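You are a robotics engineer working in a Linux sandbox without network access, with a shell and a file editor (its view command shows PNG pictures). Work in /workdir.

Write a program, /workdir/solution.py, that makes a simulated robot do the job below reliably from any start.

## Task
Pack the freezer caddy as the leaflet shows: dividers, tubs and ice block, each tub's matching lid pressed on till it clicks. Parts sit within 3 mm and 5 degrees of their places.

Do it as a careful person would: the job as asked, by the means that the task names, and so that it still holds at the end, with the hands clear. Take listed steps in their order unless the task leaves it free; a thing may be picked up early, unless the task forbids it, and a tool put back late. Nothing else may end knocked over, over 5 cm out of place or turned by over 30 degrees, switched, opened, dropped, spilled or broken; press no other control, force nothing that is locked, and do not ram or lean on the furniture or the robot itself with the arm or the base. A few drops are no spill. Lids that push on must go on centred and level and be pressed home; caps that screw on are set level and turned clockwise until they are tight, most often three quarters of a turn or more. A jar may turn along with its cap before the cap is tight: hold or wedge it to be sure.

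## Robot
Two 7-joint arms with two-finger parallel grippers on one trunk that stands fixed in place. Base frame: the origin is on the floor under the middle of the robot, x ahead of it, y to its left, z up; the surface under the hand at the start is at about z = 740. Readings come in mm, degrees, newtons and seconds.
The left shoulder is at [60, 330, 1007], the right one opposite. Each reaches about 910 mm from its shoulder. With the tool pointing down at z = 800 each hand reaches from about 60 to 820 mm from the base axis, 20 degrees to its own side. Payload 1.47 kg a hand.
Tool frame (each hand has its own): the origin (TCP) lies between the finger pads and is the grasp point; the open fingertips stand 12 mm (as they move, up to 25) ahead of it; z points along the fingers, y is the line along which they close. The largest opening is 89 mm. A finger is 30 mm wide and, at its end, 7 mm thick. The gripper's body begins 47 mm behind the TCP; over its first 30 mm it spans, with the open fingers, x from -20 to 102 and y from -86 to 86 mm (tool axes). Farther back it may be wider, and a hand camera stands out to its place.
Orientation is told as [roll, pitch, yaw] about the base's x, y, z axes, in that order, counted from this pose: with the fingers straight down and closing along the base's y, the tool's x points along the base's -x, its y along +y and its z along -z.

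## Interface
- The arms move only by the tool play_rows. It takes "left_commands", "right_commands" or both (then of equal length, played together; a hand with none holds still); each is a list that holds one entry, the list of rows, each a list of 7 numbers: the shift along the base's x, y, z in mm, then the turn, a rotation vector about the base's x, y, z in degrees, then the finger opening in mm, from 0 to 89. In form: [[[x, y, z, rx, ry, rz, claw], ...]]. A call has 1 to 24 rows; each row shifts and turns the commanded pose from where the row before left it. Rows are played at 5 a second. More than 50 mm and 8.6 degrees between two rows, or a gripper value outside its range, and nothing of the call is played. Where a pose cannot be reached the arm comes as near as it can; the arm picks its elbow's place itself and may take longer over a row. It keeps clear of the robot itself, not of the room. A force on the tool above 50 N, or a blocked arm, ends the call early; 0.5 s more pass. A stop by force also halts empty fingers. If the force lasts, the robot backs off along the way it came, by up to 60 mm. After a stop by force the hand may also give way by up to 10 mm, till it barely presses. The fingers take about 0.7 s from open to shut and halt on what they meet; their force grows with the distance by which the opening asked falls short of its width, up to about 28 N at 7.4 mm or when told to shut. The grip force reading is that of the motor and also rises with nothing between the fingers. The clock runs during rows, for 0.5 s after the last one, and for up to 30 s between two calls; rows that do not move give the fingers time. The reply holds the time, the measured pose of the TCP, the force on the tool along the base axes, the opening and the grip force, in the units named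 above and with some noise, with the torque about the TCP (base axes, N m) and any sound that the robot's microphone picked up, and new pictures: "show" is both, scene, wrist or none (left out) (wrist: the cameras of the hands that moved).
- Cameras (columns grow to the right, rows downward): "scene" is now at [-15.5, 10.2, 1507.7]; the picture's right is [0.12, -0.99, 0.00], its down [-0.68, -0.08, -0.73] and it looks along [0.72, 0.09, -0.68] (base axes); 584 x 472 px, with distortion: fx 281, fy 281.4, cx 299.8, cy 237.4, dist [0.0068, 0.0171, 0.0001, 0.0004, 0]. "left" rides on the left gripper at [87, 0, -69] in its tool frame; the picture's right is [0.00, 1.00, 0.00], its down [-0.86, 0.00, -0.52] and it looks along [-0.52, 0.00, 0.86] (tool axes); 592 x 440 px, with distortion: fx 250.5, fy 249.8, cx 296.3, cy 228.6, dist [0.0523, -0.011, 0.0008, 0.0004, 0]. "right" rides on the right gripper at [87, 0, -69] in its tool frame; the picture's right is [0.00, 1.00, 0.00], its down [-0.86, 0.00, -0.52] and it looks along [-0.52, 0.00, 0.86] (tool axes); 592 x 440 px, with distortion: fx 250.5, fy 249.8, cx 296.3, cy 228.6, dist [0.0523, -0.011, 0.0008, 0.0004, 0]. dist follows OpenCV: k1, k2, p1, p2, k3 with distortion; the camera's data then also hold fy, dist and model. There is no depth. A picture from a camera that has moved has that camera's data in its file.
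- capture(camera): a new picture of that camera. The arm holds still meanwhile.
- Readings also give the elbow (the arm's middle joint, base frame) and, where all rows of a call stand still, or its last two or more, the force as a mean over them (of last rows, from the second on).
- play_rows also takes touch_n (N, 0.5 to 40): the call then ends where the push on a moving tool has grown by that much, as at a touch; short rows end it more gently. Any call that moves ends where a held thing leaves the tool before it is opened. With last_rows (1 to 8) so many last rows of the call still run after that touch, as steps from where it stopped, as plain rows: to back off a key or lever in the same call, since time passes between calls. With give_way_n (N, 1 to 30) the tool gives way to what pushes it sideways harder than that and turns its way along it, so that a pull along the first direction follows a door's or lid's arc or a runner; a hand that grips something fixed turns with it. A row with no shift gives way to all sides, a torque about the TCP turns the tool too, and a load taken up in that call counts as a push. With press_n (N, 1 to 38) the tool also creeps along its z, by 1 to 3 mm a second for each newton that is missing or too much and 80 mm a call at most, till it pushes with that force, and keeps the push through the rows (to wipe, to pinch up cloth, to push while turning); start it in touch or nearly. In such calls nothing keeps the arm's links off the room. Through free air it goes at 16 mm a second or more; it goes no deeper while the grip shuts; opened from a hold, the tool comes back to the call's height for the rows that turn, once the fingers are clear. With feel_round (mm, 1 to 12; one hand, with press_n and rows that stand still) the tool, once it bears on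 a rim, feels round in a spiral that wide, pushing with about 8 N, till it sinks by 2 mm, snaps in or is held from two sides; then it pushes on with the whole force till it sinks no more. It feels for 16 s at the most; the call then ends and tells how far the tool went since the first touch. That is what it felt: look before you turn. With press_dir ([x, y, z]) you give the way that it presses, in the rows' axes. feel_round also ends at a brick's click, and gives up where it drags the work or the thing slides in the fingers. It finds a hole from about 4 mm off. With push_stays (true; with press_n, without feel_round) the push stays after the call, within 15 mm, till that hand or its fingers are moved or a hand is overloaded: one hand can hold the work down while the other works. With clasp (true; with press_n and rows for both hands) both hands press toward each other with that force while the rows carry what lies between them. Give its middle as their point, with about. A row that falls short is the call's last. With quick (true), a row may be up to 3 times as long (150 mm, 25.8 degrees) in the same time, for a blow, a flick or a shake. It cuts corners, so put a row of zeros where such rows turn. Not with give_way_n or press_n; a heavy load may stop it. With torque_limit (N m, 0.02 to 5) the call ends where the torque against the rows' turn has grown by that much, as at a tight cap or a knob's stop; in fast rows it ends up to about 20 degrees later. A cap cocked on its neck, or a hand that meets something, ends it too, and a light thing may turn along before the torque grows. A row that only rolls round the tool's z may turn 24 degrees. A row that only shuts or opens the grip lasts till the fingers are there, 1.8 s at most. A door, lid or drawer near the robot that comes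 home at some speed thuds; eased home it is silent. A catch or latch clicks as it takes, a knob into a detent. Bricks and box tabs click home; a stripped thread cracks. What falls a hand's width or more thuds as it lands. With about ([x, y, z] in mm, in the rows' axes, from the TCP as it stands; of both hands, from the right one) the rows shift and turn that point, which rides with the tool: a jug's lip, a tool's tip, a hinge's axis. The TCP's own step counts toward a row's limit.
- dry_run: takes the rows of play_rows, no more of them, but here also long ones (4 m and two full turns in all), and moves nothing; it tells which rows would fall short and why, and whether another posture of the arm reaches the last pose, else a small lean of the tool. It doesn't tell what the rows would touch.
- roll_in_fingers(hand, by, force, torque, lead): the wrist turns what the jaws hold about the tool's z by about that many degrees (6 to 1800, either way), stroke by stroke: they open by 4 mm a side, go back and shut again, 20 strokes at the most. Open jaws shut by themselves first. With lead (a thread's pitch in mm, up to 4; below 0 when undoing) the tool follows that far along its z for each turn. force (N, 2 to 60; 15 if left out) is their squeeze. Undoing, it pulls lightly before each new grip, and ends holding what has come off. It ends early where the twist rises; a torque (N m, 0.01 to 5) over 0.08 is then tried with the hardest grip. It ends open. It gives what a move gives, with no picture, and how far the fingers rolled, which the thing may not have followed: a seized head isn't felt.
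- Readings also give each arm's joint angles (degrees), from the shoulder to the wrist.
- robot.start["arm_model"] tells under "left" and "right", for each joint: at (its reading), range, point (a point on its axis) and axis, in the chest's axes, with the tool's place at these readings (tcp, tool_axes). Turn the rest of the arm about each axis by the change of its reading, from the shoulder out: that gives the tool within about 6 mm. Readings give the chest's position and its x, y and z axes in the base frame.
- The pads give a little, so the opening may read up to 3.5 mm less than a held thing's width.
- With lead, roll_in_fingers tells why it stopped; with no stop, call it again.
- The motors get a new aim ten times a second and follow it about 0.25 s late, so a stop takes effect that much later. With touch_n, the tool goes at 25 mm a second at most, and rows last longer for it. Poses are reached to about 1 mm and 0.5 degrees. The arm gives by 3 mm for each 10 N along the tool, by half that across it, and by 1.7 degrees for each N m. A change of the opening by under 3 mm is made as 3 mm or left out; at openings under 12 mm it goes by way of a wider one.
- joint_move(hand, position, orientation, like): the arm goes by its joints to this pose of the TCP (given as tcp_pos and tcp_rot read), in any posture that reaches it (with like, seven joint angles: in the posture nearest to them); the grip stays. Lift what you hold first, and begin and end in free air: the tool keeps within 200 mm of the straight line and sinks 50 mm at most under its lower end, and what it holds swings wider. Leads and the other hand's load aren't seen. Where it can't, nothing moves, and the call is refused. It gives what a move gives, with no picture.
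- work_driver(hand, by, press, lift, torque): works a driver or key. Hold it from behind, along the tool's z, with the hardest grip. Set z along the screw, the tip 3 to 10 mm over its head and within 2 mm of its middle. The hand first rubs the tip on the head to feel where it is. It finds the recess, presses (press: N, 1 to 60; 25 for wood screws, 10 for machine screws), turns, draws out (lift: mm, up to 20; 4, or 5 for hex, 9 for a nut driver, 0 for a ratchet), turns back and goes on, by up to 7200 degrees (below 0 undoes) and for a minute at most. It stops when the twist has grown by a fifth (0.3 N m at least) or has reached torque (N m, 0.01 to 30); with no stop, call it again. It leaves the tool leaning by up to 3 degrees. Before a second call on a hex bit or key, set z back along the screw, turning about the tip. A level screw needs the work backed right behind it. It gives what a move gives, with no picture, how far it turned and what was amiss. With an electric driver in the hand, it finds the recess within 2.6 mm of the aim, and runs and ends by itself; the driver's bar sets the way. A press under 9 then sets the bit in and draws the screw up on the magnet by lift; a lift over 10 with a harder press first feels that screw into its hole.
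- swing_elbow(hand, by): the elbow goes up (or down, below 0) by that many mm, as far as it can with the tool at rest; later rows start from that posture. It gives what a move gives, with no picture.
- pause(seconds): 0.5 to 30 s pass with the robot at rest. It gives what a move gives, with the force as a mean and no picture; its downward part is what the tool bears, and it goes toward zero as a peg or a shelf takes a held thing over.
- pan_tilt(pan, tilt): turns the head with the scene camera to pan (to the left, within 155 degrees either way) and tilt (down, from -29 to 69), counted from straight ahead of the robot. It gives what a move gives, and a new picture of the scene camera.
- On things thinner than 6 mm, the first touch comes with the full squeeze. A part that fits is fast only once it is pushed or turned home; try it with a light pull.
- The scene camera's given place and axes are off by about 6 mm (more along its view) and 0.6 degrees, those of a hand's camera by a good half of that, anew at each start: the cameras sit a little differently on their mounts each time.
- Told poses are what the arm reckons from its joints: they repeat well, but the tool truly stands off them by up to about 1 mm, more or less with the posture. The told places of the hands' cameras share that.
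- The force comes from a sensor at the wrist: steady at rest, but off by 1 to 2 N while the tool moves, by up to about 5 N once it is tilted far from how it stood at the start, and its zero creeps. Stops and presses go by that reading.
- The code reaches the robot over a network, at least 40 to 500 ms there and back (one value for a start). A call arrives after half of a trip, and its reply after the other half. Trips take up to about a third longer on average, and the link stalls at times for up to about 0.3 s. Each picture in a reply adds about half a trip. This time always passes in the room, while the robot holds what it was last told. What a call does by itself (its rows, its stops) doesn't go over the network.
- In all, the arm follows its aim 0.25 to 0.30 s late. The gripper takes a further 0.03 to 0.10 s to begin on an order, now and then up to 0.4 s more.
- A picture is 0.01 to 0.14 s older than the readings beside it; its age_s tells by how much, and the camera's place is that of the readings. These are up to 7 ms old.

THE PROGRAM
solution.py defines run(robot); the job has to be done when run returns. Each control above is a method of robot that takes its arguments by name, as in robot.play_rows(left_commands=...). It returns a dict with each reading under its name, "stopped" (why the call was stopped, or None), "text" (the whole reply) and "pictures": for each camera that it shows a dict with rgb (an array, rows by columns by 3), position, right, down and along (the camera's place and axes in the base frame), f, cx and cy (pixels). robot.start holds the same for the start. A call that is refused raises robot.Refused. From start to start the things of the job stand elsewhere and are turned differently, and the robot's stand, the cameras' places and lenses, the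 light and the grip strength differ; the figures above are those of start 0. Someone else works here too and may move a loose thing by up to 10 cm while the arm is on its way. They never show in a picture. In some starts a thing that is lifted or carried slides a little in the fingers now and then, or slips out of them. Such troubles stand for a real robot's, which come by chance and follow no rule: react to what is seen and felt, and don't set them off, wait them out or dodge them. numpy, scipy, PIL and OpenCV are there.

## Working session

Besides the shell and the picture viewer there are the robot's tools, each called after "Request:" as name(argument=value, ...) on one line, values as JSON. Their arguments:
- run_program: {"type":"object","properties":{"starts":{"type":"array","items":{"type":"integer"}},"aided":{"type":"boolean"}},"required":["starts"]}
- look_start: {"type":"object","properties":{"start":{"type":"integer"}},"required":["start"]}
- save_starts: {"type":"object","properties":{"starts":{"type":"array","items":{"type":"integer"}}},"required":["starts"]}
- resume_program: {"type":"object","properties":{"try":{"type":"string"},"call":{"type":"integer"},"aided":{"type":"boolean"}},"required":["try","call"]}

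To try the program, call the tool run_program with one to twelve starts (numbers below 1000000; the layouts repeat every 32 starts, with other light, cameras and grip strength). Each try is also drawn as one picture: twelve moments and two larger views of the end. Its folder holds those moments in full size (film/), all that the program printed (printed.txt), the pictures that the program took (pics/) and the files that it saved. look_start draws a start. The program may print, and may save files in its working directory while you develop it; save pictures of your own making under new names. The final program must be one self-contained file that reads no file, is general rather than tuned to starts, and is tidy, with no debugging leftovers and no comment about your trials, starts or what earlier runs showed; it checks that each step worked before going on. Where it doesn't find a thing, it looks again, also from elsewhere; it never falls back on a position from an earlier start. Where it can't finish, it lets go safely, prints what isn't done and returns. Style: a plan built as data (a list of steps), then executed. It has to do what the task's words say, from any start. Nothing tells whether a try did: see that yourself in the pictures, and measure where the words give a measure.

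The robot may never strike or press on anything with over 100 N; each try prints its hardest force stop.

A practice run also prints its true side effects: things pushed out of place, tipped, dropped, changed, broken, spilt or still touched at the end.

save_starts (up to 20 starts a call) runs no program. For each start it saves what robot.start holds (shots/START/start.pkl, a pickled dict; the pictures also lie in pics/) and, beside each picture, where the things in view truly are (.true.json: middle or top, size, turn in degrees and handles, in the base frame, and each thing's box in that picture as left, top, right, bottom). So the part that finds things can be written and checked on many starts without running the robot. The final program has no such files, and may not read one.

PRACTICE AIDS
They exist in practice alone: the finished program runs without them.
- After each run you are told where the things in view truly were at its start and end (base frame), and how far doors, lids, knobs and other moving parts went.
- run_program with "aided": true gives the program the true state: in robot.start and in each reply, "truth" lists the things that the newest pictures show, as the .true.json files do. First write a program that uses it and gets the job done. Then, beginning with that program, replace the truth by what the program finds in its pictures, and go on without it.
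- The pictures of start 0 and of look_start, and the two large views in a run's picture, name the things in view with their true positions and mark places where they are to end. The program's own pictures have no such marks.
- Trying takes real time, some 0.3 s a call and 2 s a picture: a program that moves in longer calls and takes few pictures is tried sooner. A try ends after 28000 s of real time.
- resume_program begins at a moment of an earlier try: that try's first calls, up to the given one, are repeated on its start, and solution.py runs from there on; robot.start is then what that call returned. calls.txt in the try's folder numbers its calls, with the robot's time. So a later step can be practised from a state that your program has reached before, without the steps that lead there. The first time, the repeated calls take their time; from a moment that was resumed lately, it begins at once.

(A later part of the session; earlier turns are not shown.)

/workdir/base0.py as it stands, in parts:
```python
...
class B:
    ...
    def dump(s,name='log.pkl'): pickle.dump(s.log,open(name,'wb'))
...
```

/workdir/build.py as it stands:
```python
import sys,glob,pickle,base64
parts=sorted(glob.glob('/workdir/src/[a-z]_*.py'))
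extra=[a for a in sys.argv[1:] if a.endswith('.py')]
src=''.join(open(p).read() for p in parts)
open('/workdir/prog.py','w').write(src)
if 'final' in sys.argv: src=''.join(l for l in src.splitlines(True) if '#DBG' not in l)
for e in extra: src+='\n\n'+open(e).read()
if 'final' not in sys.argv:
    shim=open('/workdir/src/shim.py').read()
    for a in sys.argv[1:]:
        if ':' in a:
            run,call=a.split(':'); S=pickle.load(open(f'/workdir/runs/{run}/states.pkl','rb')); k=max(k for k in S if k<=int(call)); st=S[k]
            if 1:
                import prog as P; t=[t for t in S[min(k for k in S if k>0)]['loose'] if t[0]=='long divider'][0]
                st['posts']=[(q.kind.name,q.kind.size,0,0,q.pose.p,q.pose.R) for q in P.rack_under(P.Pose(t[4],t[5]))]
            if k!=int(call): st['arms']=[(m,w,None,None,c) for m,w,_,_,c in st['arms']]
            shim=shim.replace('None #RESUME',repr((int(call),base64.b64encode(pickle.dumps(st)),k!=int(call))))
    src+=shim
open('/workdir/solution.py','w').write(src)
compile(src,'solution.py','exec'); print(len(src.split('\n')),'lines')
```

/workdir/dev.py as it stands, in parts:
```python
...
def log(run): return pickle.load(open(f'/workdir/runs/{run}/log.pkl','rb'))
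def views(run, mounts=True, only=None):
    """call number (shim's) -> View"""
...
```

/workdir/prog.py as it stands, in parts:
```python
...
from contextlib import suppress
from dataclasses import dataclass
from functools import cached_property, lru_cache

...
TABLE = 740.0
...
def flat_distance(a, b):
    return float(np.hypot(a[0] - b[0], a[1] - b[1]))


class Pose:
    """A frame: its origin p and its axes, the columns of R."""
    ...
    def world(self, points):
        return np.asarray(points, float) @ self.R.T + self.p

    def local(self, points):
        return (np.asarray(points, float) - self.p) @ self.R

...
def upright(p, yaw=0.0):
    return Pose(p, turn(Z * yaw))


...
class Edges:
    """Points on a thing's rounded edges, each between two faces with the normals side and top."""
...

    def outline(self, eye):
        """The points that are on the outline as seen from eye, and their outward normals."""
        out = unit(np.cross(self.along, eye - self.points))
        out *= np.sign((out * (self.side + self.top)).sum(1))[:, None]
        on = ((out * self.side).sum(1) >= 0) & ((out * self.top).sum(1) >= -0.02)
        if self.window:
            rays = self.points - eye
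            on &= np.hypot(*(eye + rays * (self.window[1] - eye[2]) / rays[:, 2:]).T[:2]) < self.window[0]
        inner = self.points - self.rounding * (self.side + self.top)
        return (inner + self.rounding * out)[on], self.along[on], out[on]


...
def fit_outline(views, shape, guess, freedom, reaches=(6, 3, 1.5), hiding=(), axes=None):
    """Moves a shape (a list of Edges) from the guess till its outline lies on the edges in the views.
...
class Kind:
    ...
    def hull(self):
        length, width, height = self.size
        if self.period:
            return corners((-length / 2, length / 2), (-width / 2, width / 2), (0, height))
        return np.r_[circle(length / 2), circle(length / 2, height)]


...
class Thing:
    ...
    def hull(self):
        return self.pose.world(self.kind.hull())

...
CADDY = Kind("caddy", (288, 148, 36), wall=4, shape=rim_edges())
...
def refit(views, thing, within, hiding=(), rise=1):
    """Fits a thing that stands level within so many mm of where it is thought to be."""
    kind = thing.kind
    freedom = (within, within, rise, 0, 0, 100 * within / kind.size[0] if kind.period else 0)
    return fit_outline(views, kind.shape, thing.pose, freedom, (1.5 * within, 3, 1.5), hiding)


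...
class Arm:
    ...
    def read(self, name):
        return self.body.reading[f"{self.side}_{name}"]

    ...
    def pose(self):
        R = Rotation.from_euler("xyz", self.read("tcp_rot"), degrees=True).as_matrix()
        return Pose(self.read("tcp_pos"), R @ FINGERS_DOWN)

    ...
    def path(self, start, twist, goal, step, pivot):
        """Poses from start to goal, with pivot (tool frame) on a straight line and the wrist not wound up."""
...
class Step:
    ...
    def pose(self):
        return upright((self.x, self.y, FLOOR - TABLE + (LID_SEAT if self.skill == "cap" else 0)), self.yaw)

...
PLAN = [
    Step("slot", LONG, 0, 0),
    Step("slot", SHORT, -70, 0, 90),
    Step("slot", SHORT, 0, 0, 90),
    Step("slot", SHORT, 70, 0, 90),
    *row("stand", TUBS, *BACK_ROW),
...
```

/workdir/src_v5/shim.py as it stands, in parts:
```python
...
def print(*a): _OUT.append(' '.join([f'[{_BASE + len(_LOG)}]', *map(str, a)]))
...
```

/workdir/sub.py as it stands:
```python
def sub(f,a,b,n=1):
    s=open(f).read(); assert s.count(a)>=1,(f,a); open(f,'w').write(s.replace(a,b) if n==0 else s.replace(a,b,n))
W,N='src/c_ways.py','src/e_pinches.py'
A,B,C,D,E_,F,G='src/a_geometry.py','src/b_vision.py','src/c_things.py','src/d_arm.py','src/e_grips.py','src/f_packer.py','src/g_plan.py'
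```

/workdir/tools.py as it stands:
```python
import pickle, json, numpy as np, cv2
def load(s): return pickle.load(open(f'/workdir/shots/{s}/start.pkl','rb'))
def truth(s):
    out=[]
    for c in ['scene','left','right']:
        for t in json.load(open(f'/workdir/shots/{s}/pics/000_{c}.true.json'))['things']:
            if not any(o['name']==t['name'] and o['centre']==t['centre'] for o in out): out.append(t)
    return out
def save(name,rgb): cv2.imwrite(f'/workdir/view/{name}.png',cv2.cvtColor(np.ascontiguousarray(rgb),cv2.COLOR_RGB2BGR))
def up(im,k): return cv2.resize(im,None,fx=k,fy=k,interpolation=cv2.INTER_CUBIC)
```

View /workdir/view/a.png

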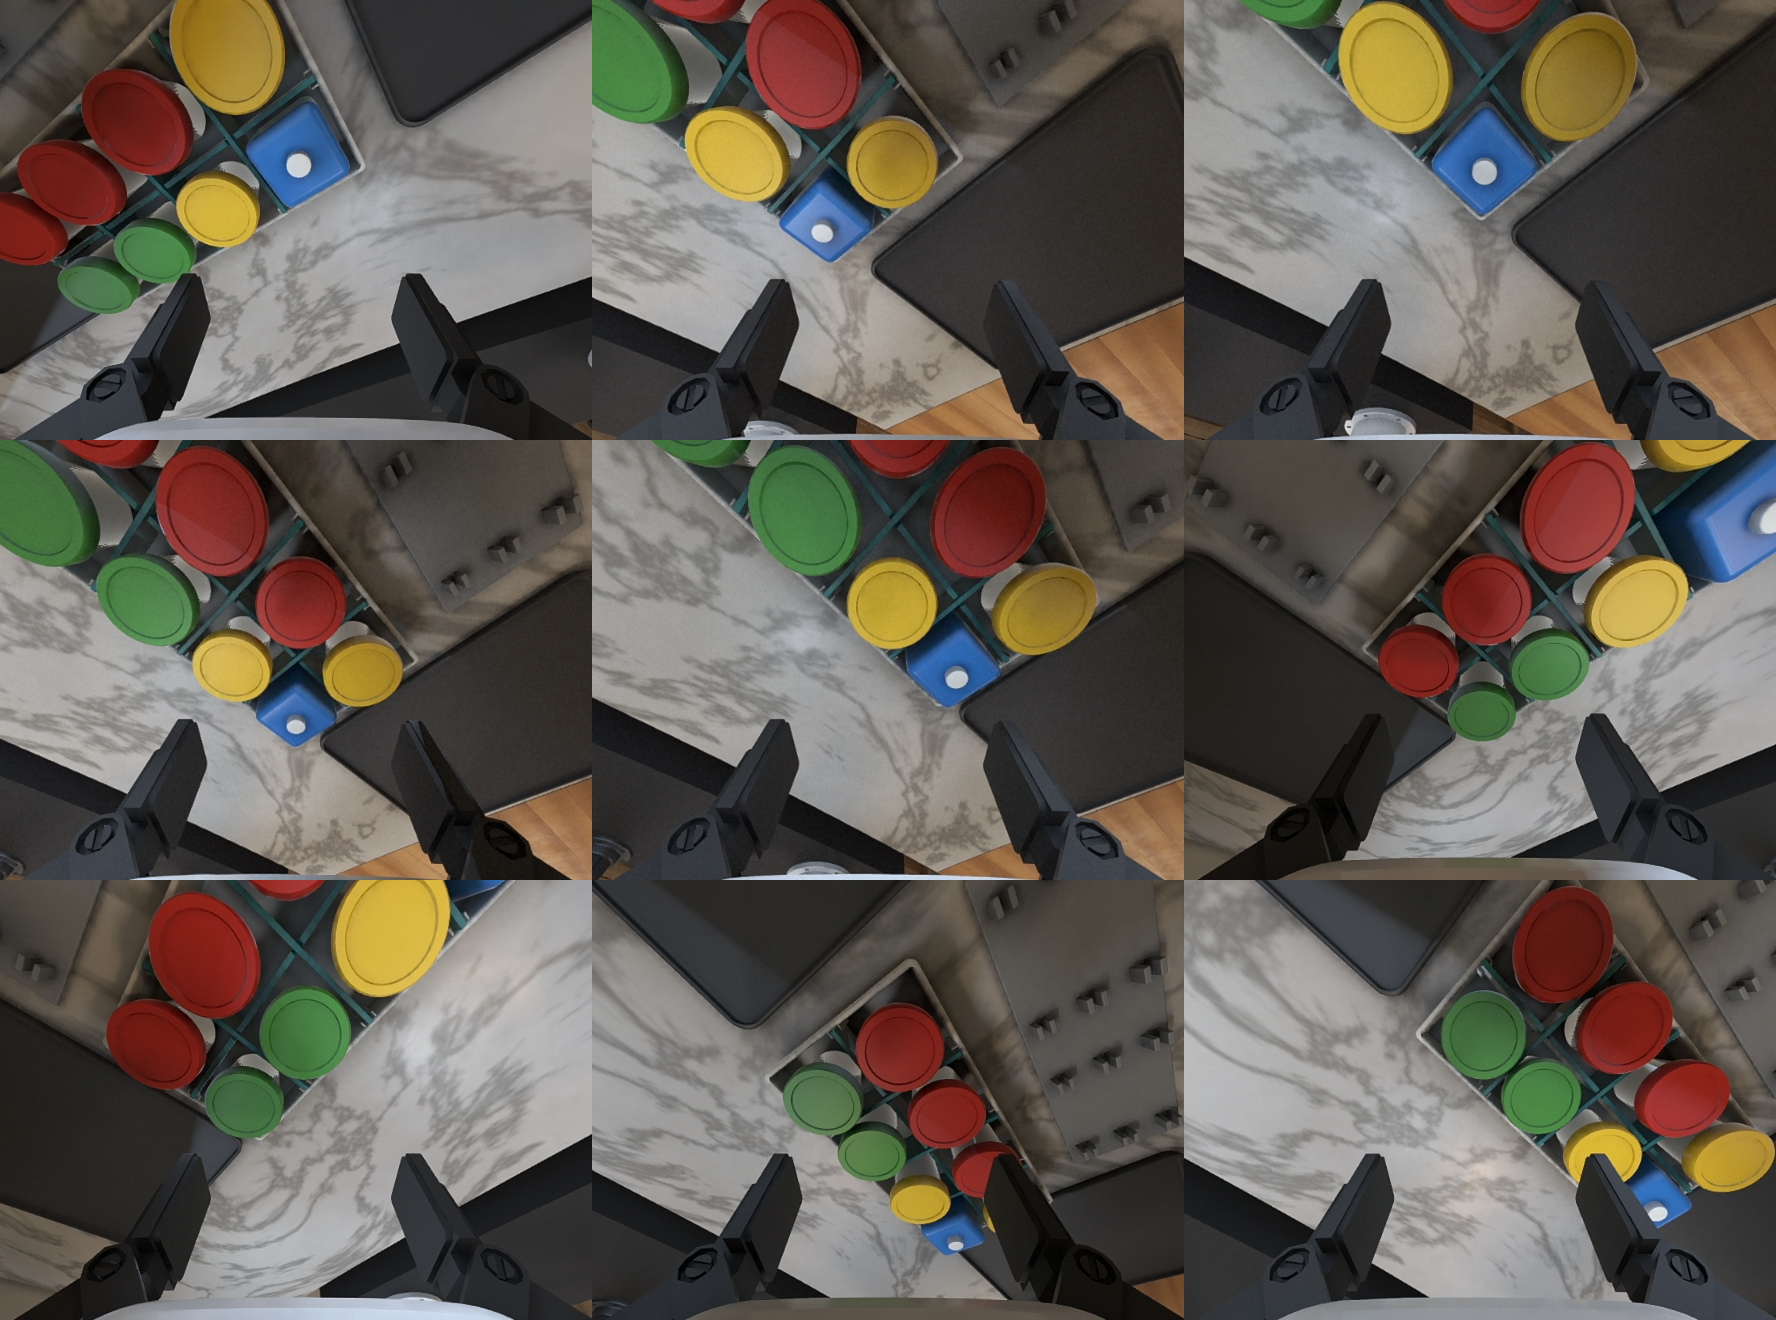

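```bash
cd /workdir && cat > m41.py <<'E'
import glob,pickle,os
for d in sorted(glob.glob('runs/0[12]*')):
    if not os.path.exists(d+'/out.txt'): continue
    t=open(d+'/out.txt').read()
    if 'STEP 26' in t or 'STEP 18' in t:
        L=pickle.load(open(d+'/log.pkl','rb'))
        n=sum('truth' in e for _,_,e in L)
        if n: print(d[5:],n,'STEP 26' in t,end=' | ')
E
python3 m41.py; echo; python3 - <<'E'
import pickle
L=pickle.load(open('/workdir/runs/019_start20/log.pkl','rb'))
for t in [e for _,_,e in L if e.get('truth')][-1]['truth']: print({k:v for k,v in t.items() if k in('name','centre','turn','tilt','size')})
E
```

```text
013_start1 689 False | 013_start4 613 False | 018_start11 478 False | 018_start12 477 False | 018_start14 480 False | 018_start15 589 False | 018_start19 594 False | 018_start7 513 False | 019_start15 484 False | 019_start20 482 False | 019_start22 430 False | 019_start23 514 False | 019_start25 449 False | 019_start26 456 False | 019_start27 338 False | 019_start28 473 False | 019_start29 474 False | 019_start30 204 False | 019_start31 501 False | 019_start6 454 False | 021_start2 810 True | 025_start113 764 True | 025_start114 790 True | 025_start115 746 True | 025_start116 646 True | 025_start117 909 True | 025_start118 716 True | 025_start119 627 True | 025_start120 785 True | 025_start122 828 True | 025_start123 678 True | 
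{'name': 'freezer caddy', 'centre': [615.0, 7.0, 758.0], 'size': [288.0, 148.0, 36.0], 'tilt': 0}
{'name': 'long divider', 'centre': [615.0, 6.0, 762.0], 'size': [279.0, 4.0, 36.0], 'tilt': 1}
{'name': 'short divider', 'centre': [617.0, 77.0, 762.0], 'size': [139.0, 4.0, 36.0], 'tilt': 1}
{'name': 'short divider', 'centre': [601.0, -68.0, 776.0], 'size': [139.0, 4.0, 36.0], 'tilt': 69}
{'name': 'short divider', 'centre': [758.0, -77.0, 762.0], 'size': [139.0, 4.0, 36.0], 'tilt': 0}
{'name': 'frozen tomato tub', 'centre': [746.0, 354.0, 769.0], 'size': [54.0, 54.0, 56.0], 'tilt': 85}
{'name': 'frozen tomato tub', 'centre': [650.0, 40.0, 772.0], 'size': [54.0, 54.0, 56.0], 'tilt': 0}
{'name': 'frozen tomato tub', 'centre': [729.0, 293.0, 772.0], 'size': [54.0, 54.0, 56.0], 'tilt': 0}
{'name': 'frozen broth tub', 'centre': [573.0, 105.0, 772.0], 'size': [54.0, 54.0, 56.0], 'tilt': 0}
{'name': 'frozen spinach tub', 'centre': [651.0, 221.0, 772.0], 'size': [54.0, 54.0, 56.0], 'tilt': 0}
{'name': 'frozen spinach tub', 'centre': [659.0, 298.0, 769.0], 'size': [54.0, 54.0, 56.0], 'tilt': 85}
{'name': 'frozen broth tub', 'centre': [579.0, -28.0, 772.0], 'size': [54.0, 54.0, 56.0], 'tilt': 0}
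{'name': 'ice block', 'centre': [473.0, 112.0, 768.0], 'size': [56.0, 56.0, 65.0], 'tilt': 90}
{'name': 'tub lid', 'centre': [562.0, -359.0, 750.0], 'size': [60.0, 60.0, 12.0], 'tilt': 0}
{'name': 'tub lid', 'centre': [650.0, 40.0, 799.0], 'size': [60.0, 60.0, 12.0], 'tilt': 0}
{'name': 'tub lid', 'centre': [647.0, -89.0, 750.0], 'size': [60.0, 60.0, 12.0], 'tilt': 0}
```

```bash
cd /workdir && cat > m42.py <<'E'
# offsets of each placed divider's top edge from its place, against a well-seen rim
import sys,re
from dev import *
from dataclasses import replace
def one(run):
    t=open(f'runs/{run}/out.txt').read()
    calls=[int(m) for m in re.findall(r'\[(\d+)\]    caddy \[',t)]
    S=pickle.load(open(f'runs/{run}/states.pkl','rb')); ks=sorted(S)
    calls=[c for c in calls if len(S[max(k for k in ks if k<c)]['done'])>=4]
    V=views(run,only=calls); rows=[]
    for c in calls:
        if c not in V: continue
        s=S[max(k for k in ks if k<c)]; cp=Pose(s['caddy'][4],s['caddy'][5]); v=V[c]
        if v.gap<80: continue
        i=max(s['done'])+1; done=[PLAN[j] for j in s['done']+[min(i,26)]]
        hid=[Thing(d.kind,cp@d.pose).hull() for d in done]
        f=refit([v],Thing(CADDY,cp),4,hid)
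        if not f or f.doubt[0]>0.2: continue
        cp=upright([*f.pose.p[:2],TABLE],f.pose.yaw)
        hid=[Thing(d.kind,cp@d.pose).hull() for d in done if d.skill!='slot']
        r=[]
        for d in PLAN[:4]:
            g=fit_outline([v],d.kind.shape[:1],f.pose@d.pose,(0,2,0,0,0,0),(3,1.5),hid)
            r.append(g.change[1] if g else np.nan)
        rows.append(r)
    rows=np.array(rows); return run,len(rows),np.nanmedian(rows,0),np.nanstd(rows,0)
if __name__=='__main__':
    from multiprocessing import Pool
    runs=[os.path.basename(d) for b in sys.argv[1:] for d in sorted(glob.glob(f'runs/{b}*'))]
    with Pool(2) as p:
        for r in p.imap(one,runs): print(*r)
E
time OMP_NUM_THREADS=1 python3 m42.py 030 029 2>&1 | grep -v Warn
```

```text
  return np.nanmean(a, axis, out=out, keepdims=keepdims)
  var = nanvar(a, axis=axis, dtype=dtype, out=out, ddof=ddof,
030_start57 6 [0.27 0.08 0.88 0.29] [0.02 0.27 0.24 0.57]
030_start68 6 [ 0.14 -0.09 -0.24 -0.19] [0.1  0.18 0.28 0.16]
030_start69 6 [0.03 0.07 0.25 0.3 ] [0.07 0.07 0.05 0.13]
030_start70 3 [0.15 0.08 0.15 0.18] [0.06 0.   0.08 0.12]
030_start71 6 [0.05 0.53 0.69 0.11] [0.09 0.59 0.6  0.6 ]
030_start72 5 [ 0.16  0.16 -0.17 -0.08] [0.26 0.21 0.   0.2 ]
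030_start73 5 [ 0.37  0.06 -0.23 -0.45] [0.08 0.14 0.25 0.12]
030_start74 4 [ 0.23 -0.01  0.04  0.2 ] [0.01 0.07 0.03 0.11]
030_start75 7 [ 0.35 -0.12 -0.22 -0.23] [0.14 0.09 0.05 0.09]
030_start76 8 [0.02 0.03 0.04 0.04] [0.21 0.16 0.05 0.07]
030_start77 6 [ 0.29 -0.21 -0.38 -0.31] [0.08 0.19 0.33 0.3 ]
030_start78 7 [ 0.18  0.37  0.4  -0.03] [0.17 0.04 0.   0.  ]
029_start56 7 [ 0.24  0.51 -0.18 -0.43] [0.46 0.4  0.   0.1 ]
029_start57 0 nan nan
029_start58 5 [ 0.15  0.18 -0.22  0.1 ] [0.04 0.06 0.06 0.06]
029_start59 8 [-0.16  0.25  0.26  0.4 ] [0.36 0.08 0.36 0.53]
029_start60 8 [0.02 0.32 0.51 0.31] [0.11 0.34 0.29 0.27]
029_start61 6 [0.32 0.26 0.26 0.37] [0.07 0.06 0.16 0.2 ]
029_start62 6 [ 0.17 -0.12 -0.33 -0.56] [0.12 0.1  0.07 0.19]
029_start63 6 [0.15 0.49 0.01 0.09] [0.09 0.   0.15 0.12]
029_start64 5 [ 0.   -0.13  0.34 -0.01] [0.1  0.23 0.16 0.19]
029_start65 6 [-0.02 -0.03  0.28  0.51] [0.14 0.24 0.13 0.18]
029_start66 8 [-0.28  0.25  0.19  0.01] [0.13 0.09 0.03 0.03]
029_start67 3 [ 0.32  0.23 -0.1  -0.18] [0.05 0.06 0.31 0.3 ]
real	0m19.409s
user	0m30.304s
sys	0m3.534s
```

```bash
cd /workdir && cp -r src src_v6 && python3 - <<'E'
from sub import *
sub(A,"from dataclasses import dataclass\n","from dataclasses import dataclass, replace\n")
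sub(B,'''    def outline(self, eye):
        """The points that are on the outline''','''    def at(self, pose):
        along, side, top = (direction @ pose.R.T for direction in (self.along, self.side, self.top))
        return Edges(pose.world(self.points), along, side, top, self.rounding, self.colour)

    def outline(self, eye):
        """The points that are on the outline''')
E
python3 build.py >/dev/null; cat > m43.py <<'E'
# last-look offsets: rim only vs rim+dividers, against truth where logged
import sys,re
from dev import *
def kind(done): return replace(CADDY,shape=CADDY.shape+tuple(d.kind.shape[0].at(d.pose) for d in done if d.skill=='slot'))
def one(run):
    t=open(f'runs/{run}/out.txt').read()
    calls=[int(m) for m in re.findall(r'\[(\d+)\]    OFF \[',t)]
    S=pickle.load(open(f'runs/{run}/states.pkl','rb')); ks=sorted(S); L=log(run)
    st=lambda c:S[max(k for k in ks if k<c)]
    calls=[c for c in calls if len(st(c)['done'])>=4]
    V=views(run,only=calls); rows=[]
    for c in calls:
        if c not in V: continue
        s=st(c); cp=Pose(s['caddy'][4],s['caddy'][5]); v=V[c]
        i=min(set(range(27))-set(s['done'])); step=PLAN[i]; done=[PLAN[j] for j in s['done']]
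        if step.skill=='cap': continue
        r=[i]
        for mode in (0,1):
            hid=[Thing(d.kind,cp@d.pose).hull() for d in done+[step] if mode==0 or d.skill!='slot']
            f=refit([v],Thing(kind(done) if mode else CADDY,cp),4,hid)
            pl=upright([*f.pose.p[:2],TABLE],f.pose.yaw)@step.pose
            g=refit([v],Thing(step.kind,pl),4)
            r+=[*g.change[:2],f.support,f.doubt[0]]
        tr=[np.nan]*2
        if v.truth:
            cd=[x for x in v.truth if 'caddy' in x['name']]
            tb=[x for x in v.truth if ('tub' in x['name'] or 'ice' in x['name']) and flat_distance(x['centre'],pl.p)<12]
            if cd and tb:
                tp=upright([*cd[0]['centre'][:2],TABLE],f.pose.yaw)
                tr=tp.local(np.mean([x['centre'] for x in tb],0))[:2]-(step.x,step.y)
        rows.append(r+list(tr)+[c])
    return run,np.array(rows)
if __name__=='__main__':
    from multiprocessing import Pool
    runs=[os.path.basename(d) for b in sys.argv[1:] for d in sorted(glob.glob(f'runs/{b}*')) if 'STEP 26' in open(d+'/out.txt').read()]
    with Pool(2) as p: R=dict(p.map(one,runs))
    pickle.dump(R,open('m43.pkl','wb'))
    A=np.concatenate(list(R.values()))
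    for name,m in (('stand',A[:,0]<19),('check',A[:,0]>=19)):
        a=A[m]; print(name,len(a),'support',np.percentile(a[:,3],[0,2,10,50]),np.percentile(a[:,7],[0,2,10,50]),'doubt',np.percentile(a[:,4],[50,90,100]),np.percentile(a[:,8],[50,90,100]))
        a=a[~np.isnan(a[:,9])]
        if len(a):
          for k in (1,5):
            e=a[:,k:k+2]-a[:,9:11]; print('   err',len(a),e.mean(0),e.std(0),np.abs(e).max(0))
E
time OMP_NUM_THREADS=1 python3 m43.py 025 021 028 029 030 2>&1 | grep -v Warn; python3 - <<'E'
import pickle,numpy as np
np.set_printoptions(precision=2,suppress=True,linewidth=200)
R=pickle.load(open('/workdir/m43.pkl','rb')); print(R['030_start69'][-12:])
E
```

```text
stand 379 support [0.64 0.7  0.84 0.96] [0.69 0.77 0.86 0.95] doubt [0.19 0.36 0.66] [0.08 0.1  0.18]
   err 91 [-0.16 -0.09] [0.51 0.49] [2.31 1.55]
   err 91 [-0.1  -0.12] [0.47 0.46] [1.43 1.14]
check 462 support [0.57 0.69 0.8  0.92] [0.43 0.79 0.86 0.92] doubt [0.39 1.07 4.  ] [0.09 0.14 0.65]
   err 110 [ 0.11 -0.01] [0.64 0.65] [3.01 2.32]
   err 110 [ 0.04 -0.04] [0.41 0.61] [1.23 1.81]
[[ 18.     0.32   0.05   0.96   0.1    0.32  -0.12   0.96   0.09    nan    nan 509.  ]
 [ 19.     0.95  -0.62   0.9    0.44   1.04  -0.59   0.91   0.09    nan    nan 512.  ]
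 [ 20.     1.41  -0.27   0.98   0.41   1.43  -0.08   0.97   0.08    nan    nan 514.  ]
 [ 21.     0.06   0.99   0.92   0.72  -0.29   1.     0.94   0.09    nan    nan 516.  ]
 [ 22.     0.12   0.34   0.93   1.04   0.06   0.37   0.95   0.09    nan    nan 518.  ]
 [ 23.     5.94  -1.     0.82   0.69   0.68  -0.98   0.91   0.1     nan    nan 521.  ]
 [ 23.    -4.18  -0.69   0.87   0.65  -3.75  -0.72   0.88   0.09    nan    nan 531.  ]
 [ 24.     7.41  -0.74   0.92   0.7    0.94  -0.71   0.95   0.11    nan    nan 533.  ]
 [ 24.    -1.08  -1.03   0.86   4.    -0.5   -1.02   0.61   0.19    nan    nan 543.  ]
 [ 25.     9.19  -0.29   0.57   0.27   9.17  -0.2    0.61   0.25    nan    nan 547.  ]
 [ 25.     4.94   0.67   0.59   0.68   5.15   0.61   0.58   0.65    nan    nan 557.  ]
 [ 26.     0.93  -0.05   0.94   0.11   0.96  -0.07   0.94   0.09    nan    nan 559.  ]]
real	1m9.010s
user	2m2.818s
sys	0m10.204s
```

```bash
cd /workdir && python3 - <<'E'
import pickle,numpy as np
np.set_printoptions(precision=1,suppress=True,linewidth=200)
R=pickle.load(open('/workdir/m43.pkl','rb'))
for r,a in R.items():
    a=a[(a[:,0]>=19)&~np.isnan(a[:,9])]
    if len(a): print(r,a[:,0].astype(int),'\n   ey',a[:,6]-a[:,10],'ex',a[:,5]-a[:,9],'\n   true',np.hypot(a[:,9],a[:,10]))
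for r,a in R.items():
    a=a[(a[:,0]>=19)]
    if r[:3] in('028','029','030'): print(r,np.hypot(a[:,5],a[:,6]))
E
```

```text
025_start113 [19 19 20 21 21 22 23 24 25 26] 
   ey [0.4 0.3 1.2 0.5 0.8 0.9 0.3 0.3 0.1 0.7] ex [ 0.1 -0.3 -0.1 -0.5 -0.5 -0.1  0.1  0.1 -0.3 -0.5] 
   true [2.2 1.2 0.9 2.3 1.3 1.5 1.6 0.9 1.1 1.8]
025_start114 [19 19 19 20 21 22 23 24 25 26] 
   ey [-0.1 -0.1  0.5  0.8  0.9  0.9  0.2  0.7  0.2 -0. ] ex [-0.2  0.4 -0.1  0.4  0.5 -0.2  0.7  0.1  0.4  0.2] 
   true [3.6 2.8 0.2 0.9 0.5 1.  1.5 0.6 0.8 0.8]
025_start115 [19 19 20 21 22 23 23 23 25 25 26] 
   ey [-0.7 -0.3 -0.4 -0.6  0.3 -0.6 -0.9 -0.8 -0.3 -0.5 -0. ] ex [-0.2 -0.7 -0.6 -0.3 -0.6 -0.3 -0.3 -0.6 -0.6 -0.4 -0.4] 
   true [1.2 1.2 1.6 0.7 0.7 1.4 2.5 0.8 1.2 1.  0.4]
025_start116 [19 20 21 22 23 24 25 26] 
   ey [-0.4 -0.9  0.5  0.1  0.2 -0.  -0.   0.8] ex [ 0.   0.  -0.2 -0.3 -0.  -0.2 -0.5 -1.2] 
   true [1.5 0.1 1.4 1.  1.4 0.  0.5 2. ]
025_start117 [19 20 21 21 22 22 23 24 25 26] 
   ey [-0.7 -0.9 -0.5 -0.3 -0.2  0.1 -1.5 -0.5 -1.8 -0. ] ex [ 0.5  0.4  0.2  0.7 -0.1 -0.2 -0.1  0.6 -0.5 -0.1] 
   true [1.9 1.6 2.4 0.7 3.7 1.1 1.6 1.7 1.6 1.3]
025_start118 [19 19 20 21 22 23 25 26] 
   ey [-0.1 -0.8 -0.3 -0.3  0.7 -0.6 -0.5 -0.4] ex [-0.5 -0.1 -0.2  0.1  0.2  0.   0.3  0.4] 
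   true [2.  1.7 1.2 0.1 1.3 2.2 0.9 1.1]
025_start119 [19 20 21 21 22 23 24 24 25 26] 
   ey [ 0.1  0.5 -0.7 -0.6 -0.2  0.3 -0.6 -0.4  0.1 -0.6] ex [-0.1  0.7  0.4  0.3  0.3  0.2  0.4  0.6  0.4  0.7] 
   true [1.  1.3 2.3 1.  0.9 1.  3.1 0.1 0.9 1.9]
025_start120 [19 20 21 21 21 22 23 24 25 26 26] 
   ey [-0.2  0.  -0.9 -1.  -0.9 -0.1 -0.3 -0.2 -0.  -0.6 -1. ] ex [ 0.1  0.4  0.1 -0.   0.  -0.2  0.   0.6  0.6  0.5  0.8] 
   true [2.  1.5 3.2 2.2 2.3 0.  1.  1.4 0.1 2.2 1. ]
025_start122 [19 20 21 21 22 23 23 25 25 26] 
   ey [-0.1 -0.5 -0.4 -0.3  0.2  0.1 -0.2 -0.2 -0.9 -0.1] ex [ 0.7  1.2 -0.4  0.   0.1 -0.  -0.6  0.2 -0.1  0.1] 
   true [0.9 0.5 1.7 1.5 0.8 2.9 0.9 1.8 1.3 1.7]
025_start123 [19 19 20 20 21 22 23 24 25 25 26] 
   ey [0.9 1.  1.  1.2 0.7 0.3 0.6 1.2 0.3 0.9 1.2] ex [-0.6 -0.6  0.3 -0.1 -0.  -0.2  0.3  0.4  0.1  0.   0.4] 
   true [1.7 0.8 1.3 1.9 1.5 1.  1.3 2.1 2.2 0.9 0.8]
021_start2 [19 20 21 22 22 23 23 23 24 25 26] 
   ey [-0.9 -0.7 -0.2 -0.3  0.3 -0.3  0.1  0.4  0.4  0.1  0.5] ex [ 0.9  0.1 -0.  -0.1  0.1  0.3 -0.   0.5 -0.2  0.4  0.1] 
   true [0.5 1.4 0.7 3.  1.6 1.3 2.3 1.3 1.  1.3 1.1]
028_start44 [1.1 1.  0.6 1.4 2.1 1.3 2.9 1.  2.8 0.6 1.1]
028_start45 [0.9 2.4 0.3 1.7 1.2 0.3 2.6 1.  1.1 1.1]
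028_start46 [0.8 1.3 1.  0.9 1.3 1.7 0.3 0.8 0.6]
028_start47 [0.7 2.3 0.9 2.  0.6 1.4 0.9 1.8 0.3]
028_start48 [1.  0.5 1.3 0.4 2.1 0.9 1.6 1.6]
028_start49 [1.5 1.6 1.3 0.4 1.  0.1 1.2 1.6 0.5 1.4]
028_start50 [1.3 0.9 1.  1.2 1.2 1.8 1.2 1.7 0.5]
028_start51 [1.8 0.9 1.2 0.9 0.3 1.4 0.4 2.1 0.8 2.2 0.8]
028_start52 [1.4 1.2 1.9 0.3 0.5 1.7 0.9 0.7 0.5]
028_start53 [1.2 1.4 0.2 1.4 1.5 0.6 0.5 1.3]
028_start54 [0.9 1.  2.2 0.9 0.6 2.1 0.6 1.8 1.2 0.8]
028_start55 [0.8 0.1 0.5 1.  2.5 0.4 2.1 1.2 2.4 1.  1.4]
029_start56 [1.2 1.  1.4 1.9 2.1 0.1 0.7 2.8 1.5 2.4 1.2]
029_start58 [1.2 2.  1.1 1.8 2.6 1.  1.  0.3 0.9 1.1 0.8]
029_start59 [2.5 0.9 2.3 1.1 0.6 1.4 0.9 2.4 1.  2.  1.2 2.7 0.8]
029_start60 [2.5 0.5 0.8 1.2 1.2 2.6 0.7 1.4 2.4 0.4 1.6]
029_start61 [2.6 0.8 0.6 1.5 2.3 1.2 1.6 2.8 0.9 1.7]
029_start62 [0.5 0.8 0.7 0.9 0.1 1.4 1.4 1.8 1.7]
029_start63 [3.1 1.3 2.  2.2 3.4 1.4 1.2 2.3 0.8 1.6 0.4 1.4 2. ]
029_start64 [1.2 2.8 0.4 1.3 2.5 1.6 1.6 1.7 0.6 1.3]
029_start65 [1.3 1.2 2.  0.1 1.1 2.7 0.5 0.9 1.5 0.4]
029_start66 [0.2 1.7 1.3 1.6 1.8 1.2 2.  0.7 1.1 1. ]
029_start67 [1.6 0.7 1.  0.6 1.3 1.7 1.4 0.7]
030_start57 [2.9 0.4 0.5 2.4 1.6 0.4 2.2 1.5 0.4 0.3]
030_start68 [1.1 2.1 1.3 1.3 0.6 0.8 0.3 0.8 0.4]
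030_start69 [1.2 1.4 1.  0.4 1.2 3.8 1.2 1.1 9.2 5.2 1. ]
030_start70 [0.5 0.9 0.5 1.3 1.1 1.5 0.7 1.1]
030_start71 [2.5 0.5 0.8 2.1 0.7 1.4 2.6 0.1 1.9 2.6 0.7 0.6]
030_start72 [1.1 2.4 0.8 2.2 0.3 0.4 2.5 0.5 0.7 0.1 1.5]
030_start73 [1.  1.2 1.  1.3 1.5 0.2 0.5 0.4]
030_start74 [0.3 1.2 2.2 0.7 2.3 0.7 0.2 0.3 0.6 0.5]
030_start75 [0.9 0.3 0.7 1.2 0.5 0.6 0.4 0.8]
030_start76 [2.2 0.4 0.8 2.3 1.6 1.1 1.3 1.2 1.5 0.2]
030_start77 [0.1 1.1 0.5 0.3 0.4 0.9 0.5 1.6 1. ]
030_start78 [0.2 1.9 0.3 0.5 1.8 0.2 1.4 1.4 1.3 2.1 0.9 1. ]
```

```bash
cd /workdir && cat > m44.py <<'E'
import re,pickle,glob,numpy as np
for run in ['021_start2']+[f'025_start{s}' for s in (113,114,115,116,117,118,119,120,122,123)]:
    t=open(f'runs/{run}/out.txt').read(); L=pickle.load(open(f'runs/{run}/log.pkl','rb'))
    steps=[(int(a),int(b)) for a,b in re.findall(r'\[(\d+)\] STEP (\d+)',t)]
    c0=dict((b,a) for a,b in steps)[19]; seen={}; out=[]
    for i,(n,k,e) in enumerate(L):
        if i<c0 or n!='capture': continue
        st=max(b for a,b in steps if a<=i)
        for x in e.get('truth') or []:
            if not any(w in x['name'] for w in('tub','ice','caddy')) or 'lid' in x['name']: continue
            p=np.array(x['centre'][:2]); key=next((k for k in seen if k[0]==x['name'] and np.hypot(*(np.array(k[1:])-p))<15),None) or (x['name'],*p)
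            if key in seen and np.abs(seen[key]-p).max()>0: out.append(f"{st}:{x['name'][-10:]}{(p-seen[key]).astype(int)}")
            seen[key]=p
    print(run,' '.join(out))
E
python3 m44.py
```

```text
021_start2 22: broth tub[ 1 -1] 23:tomato tub[-1  0] 23:tomato tub[1 0]
025_start113 19: broth tub[-1  0] 19: broth tub[1 0] 21:tomato tub[1 0]
025_start114 19: broth tub[5 4] 19: broth tub[-2 -2]
025_start115 19: broth tub[1 2] 23:tomato tub[-3  1] 23:tomato tub[ 2 -1] 25:tomato tub[1 2]
025_start116 
025_start117 21:tomato tub[2 2] 22: broth tub[-1  4]
025_start118 19: broth tub[2 3]
025_start119 21:tomato tub[ 2 -2] 24:pinach tub[ 3 -1]
025_start120 21:tomato tub[-1  2] 21:tomato tub[ 3 -1] 26:pinach tub[2 2]
025_start122 21:tomato tub[1 2] 23:tomato tub[2 2] 25:tomato tub[2 1]
025_start123 19: broth tub[1 2] 20:ice block[0 3] 25:tomato tub[1 1]
```

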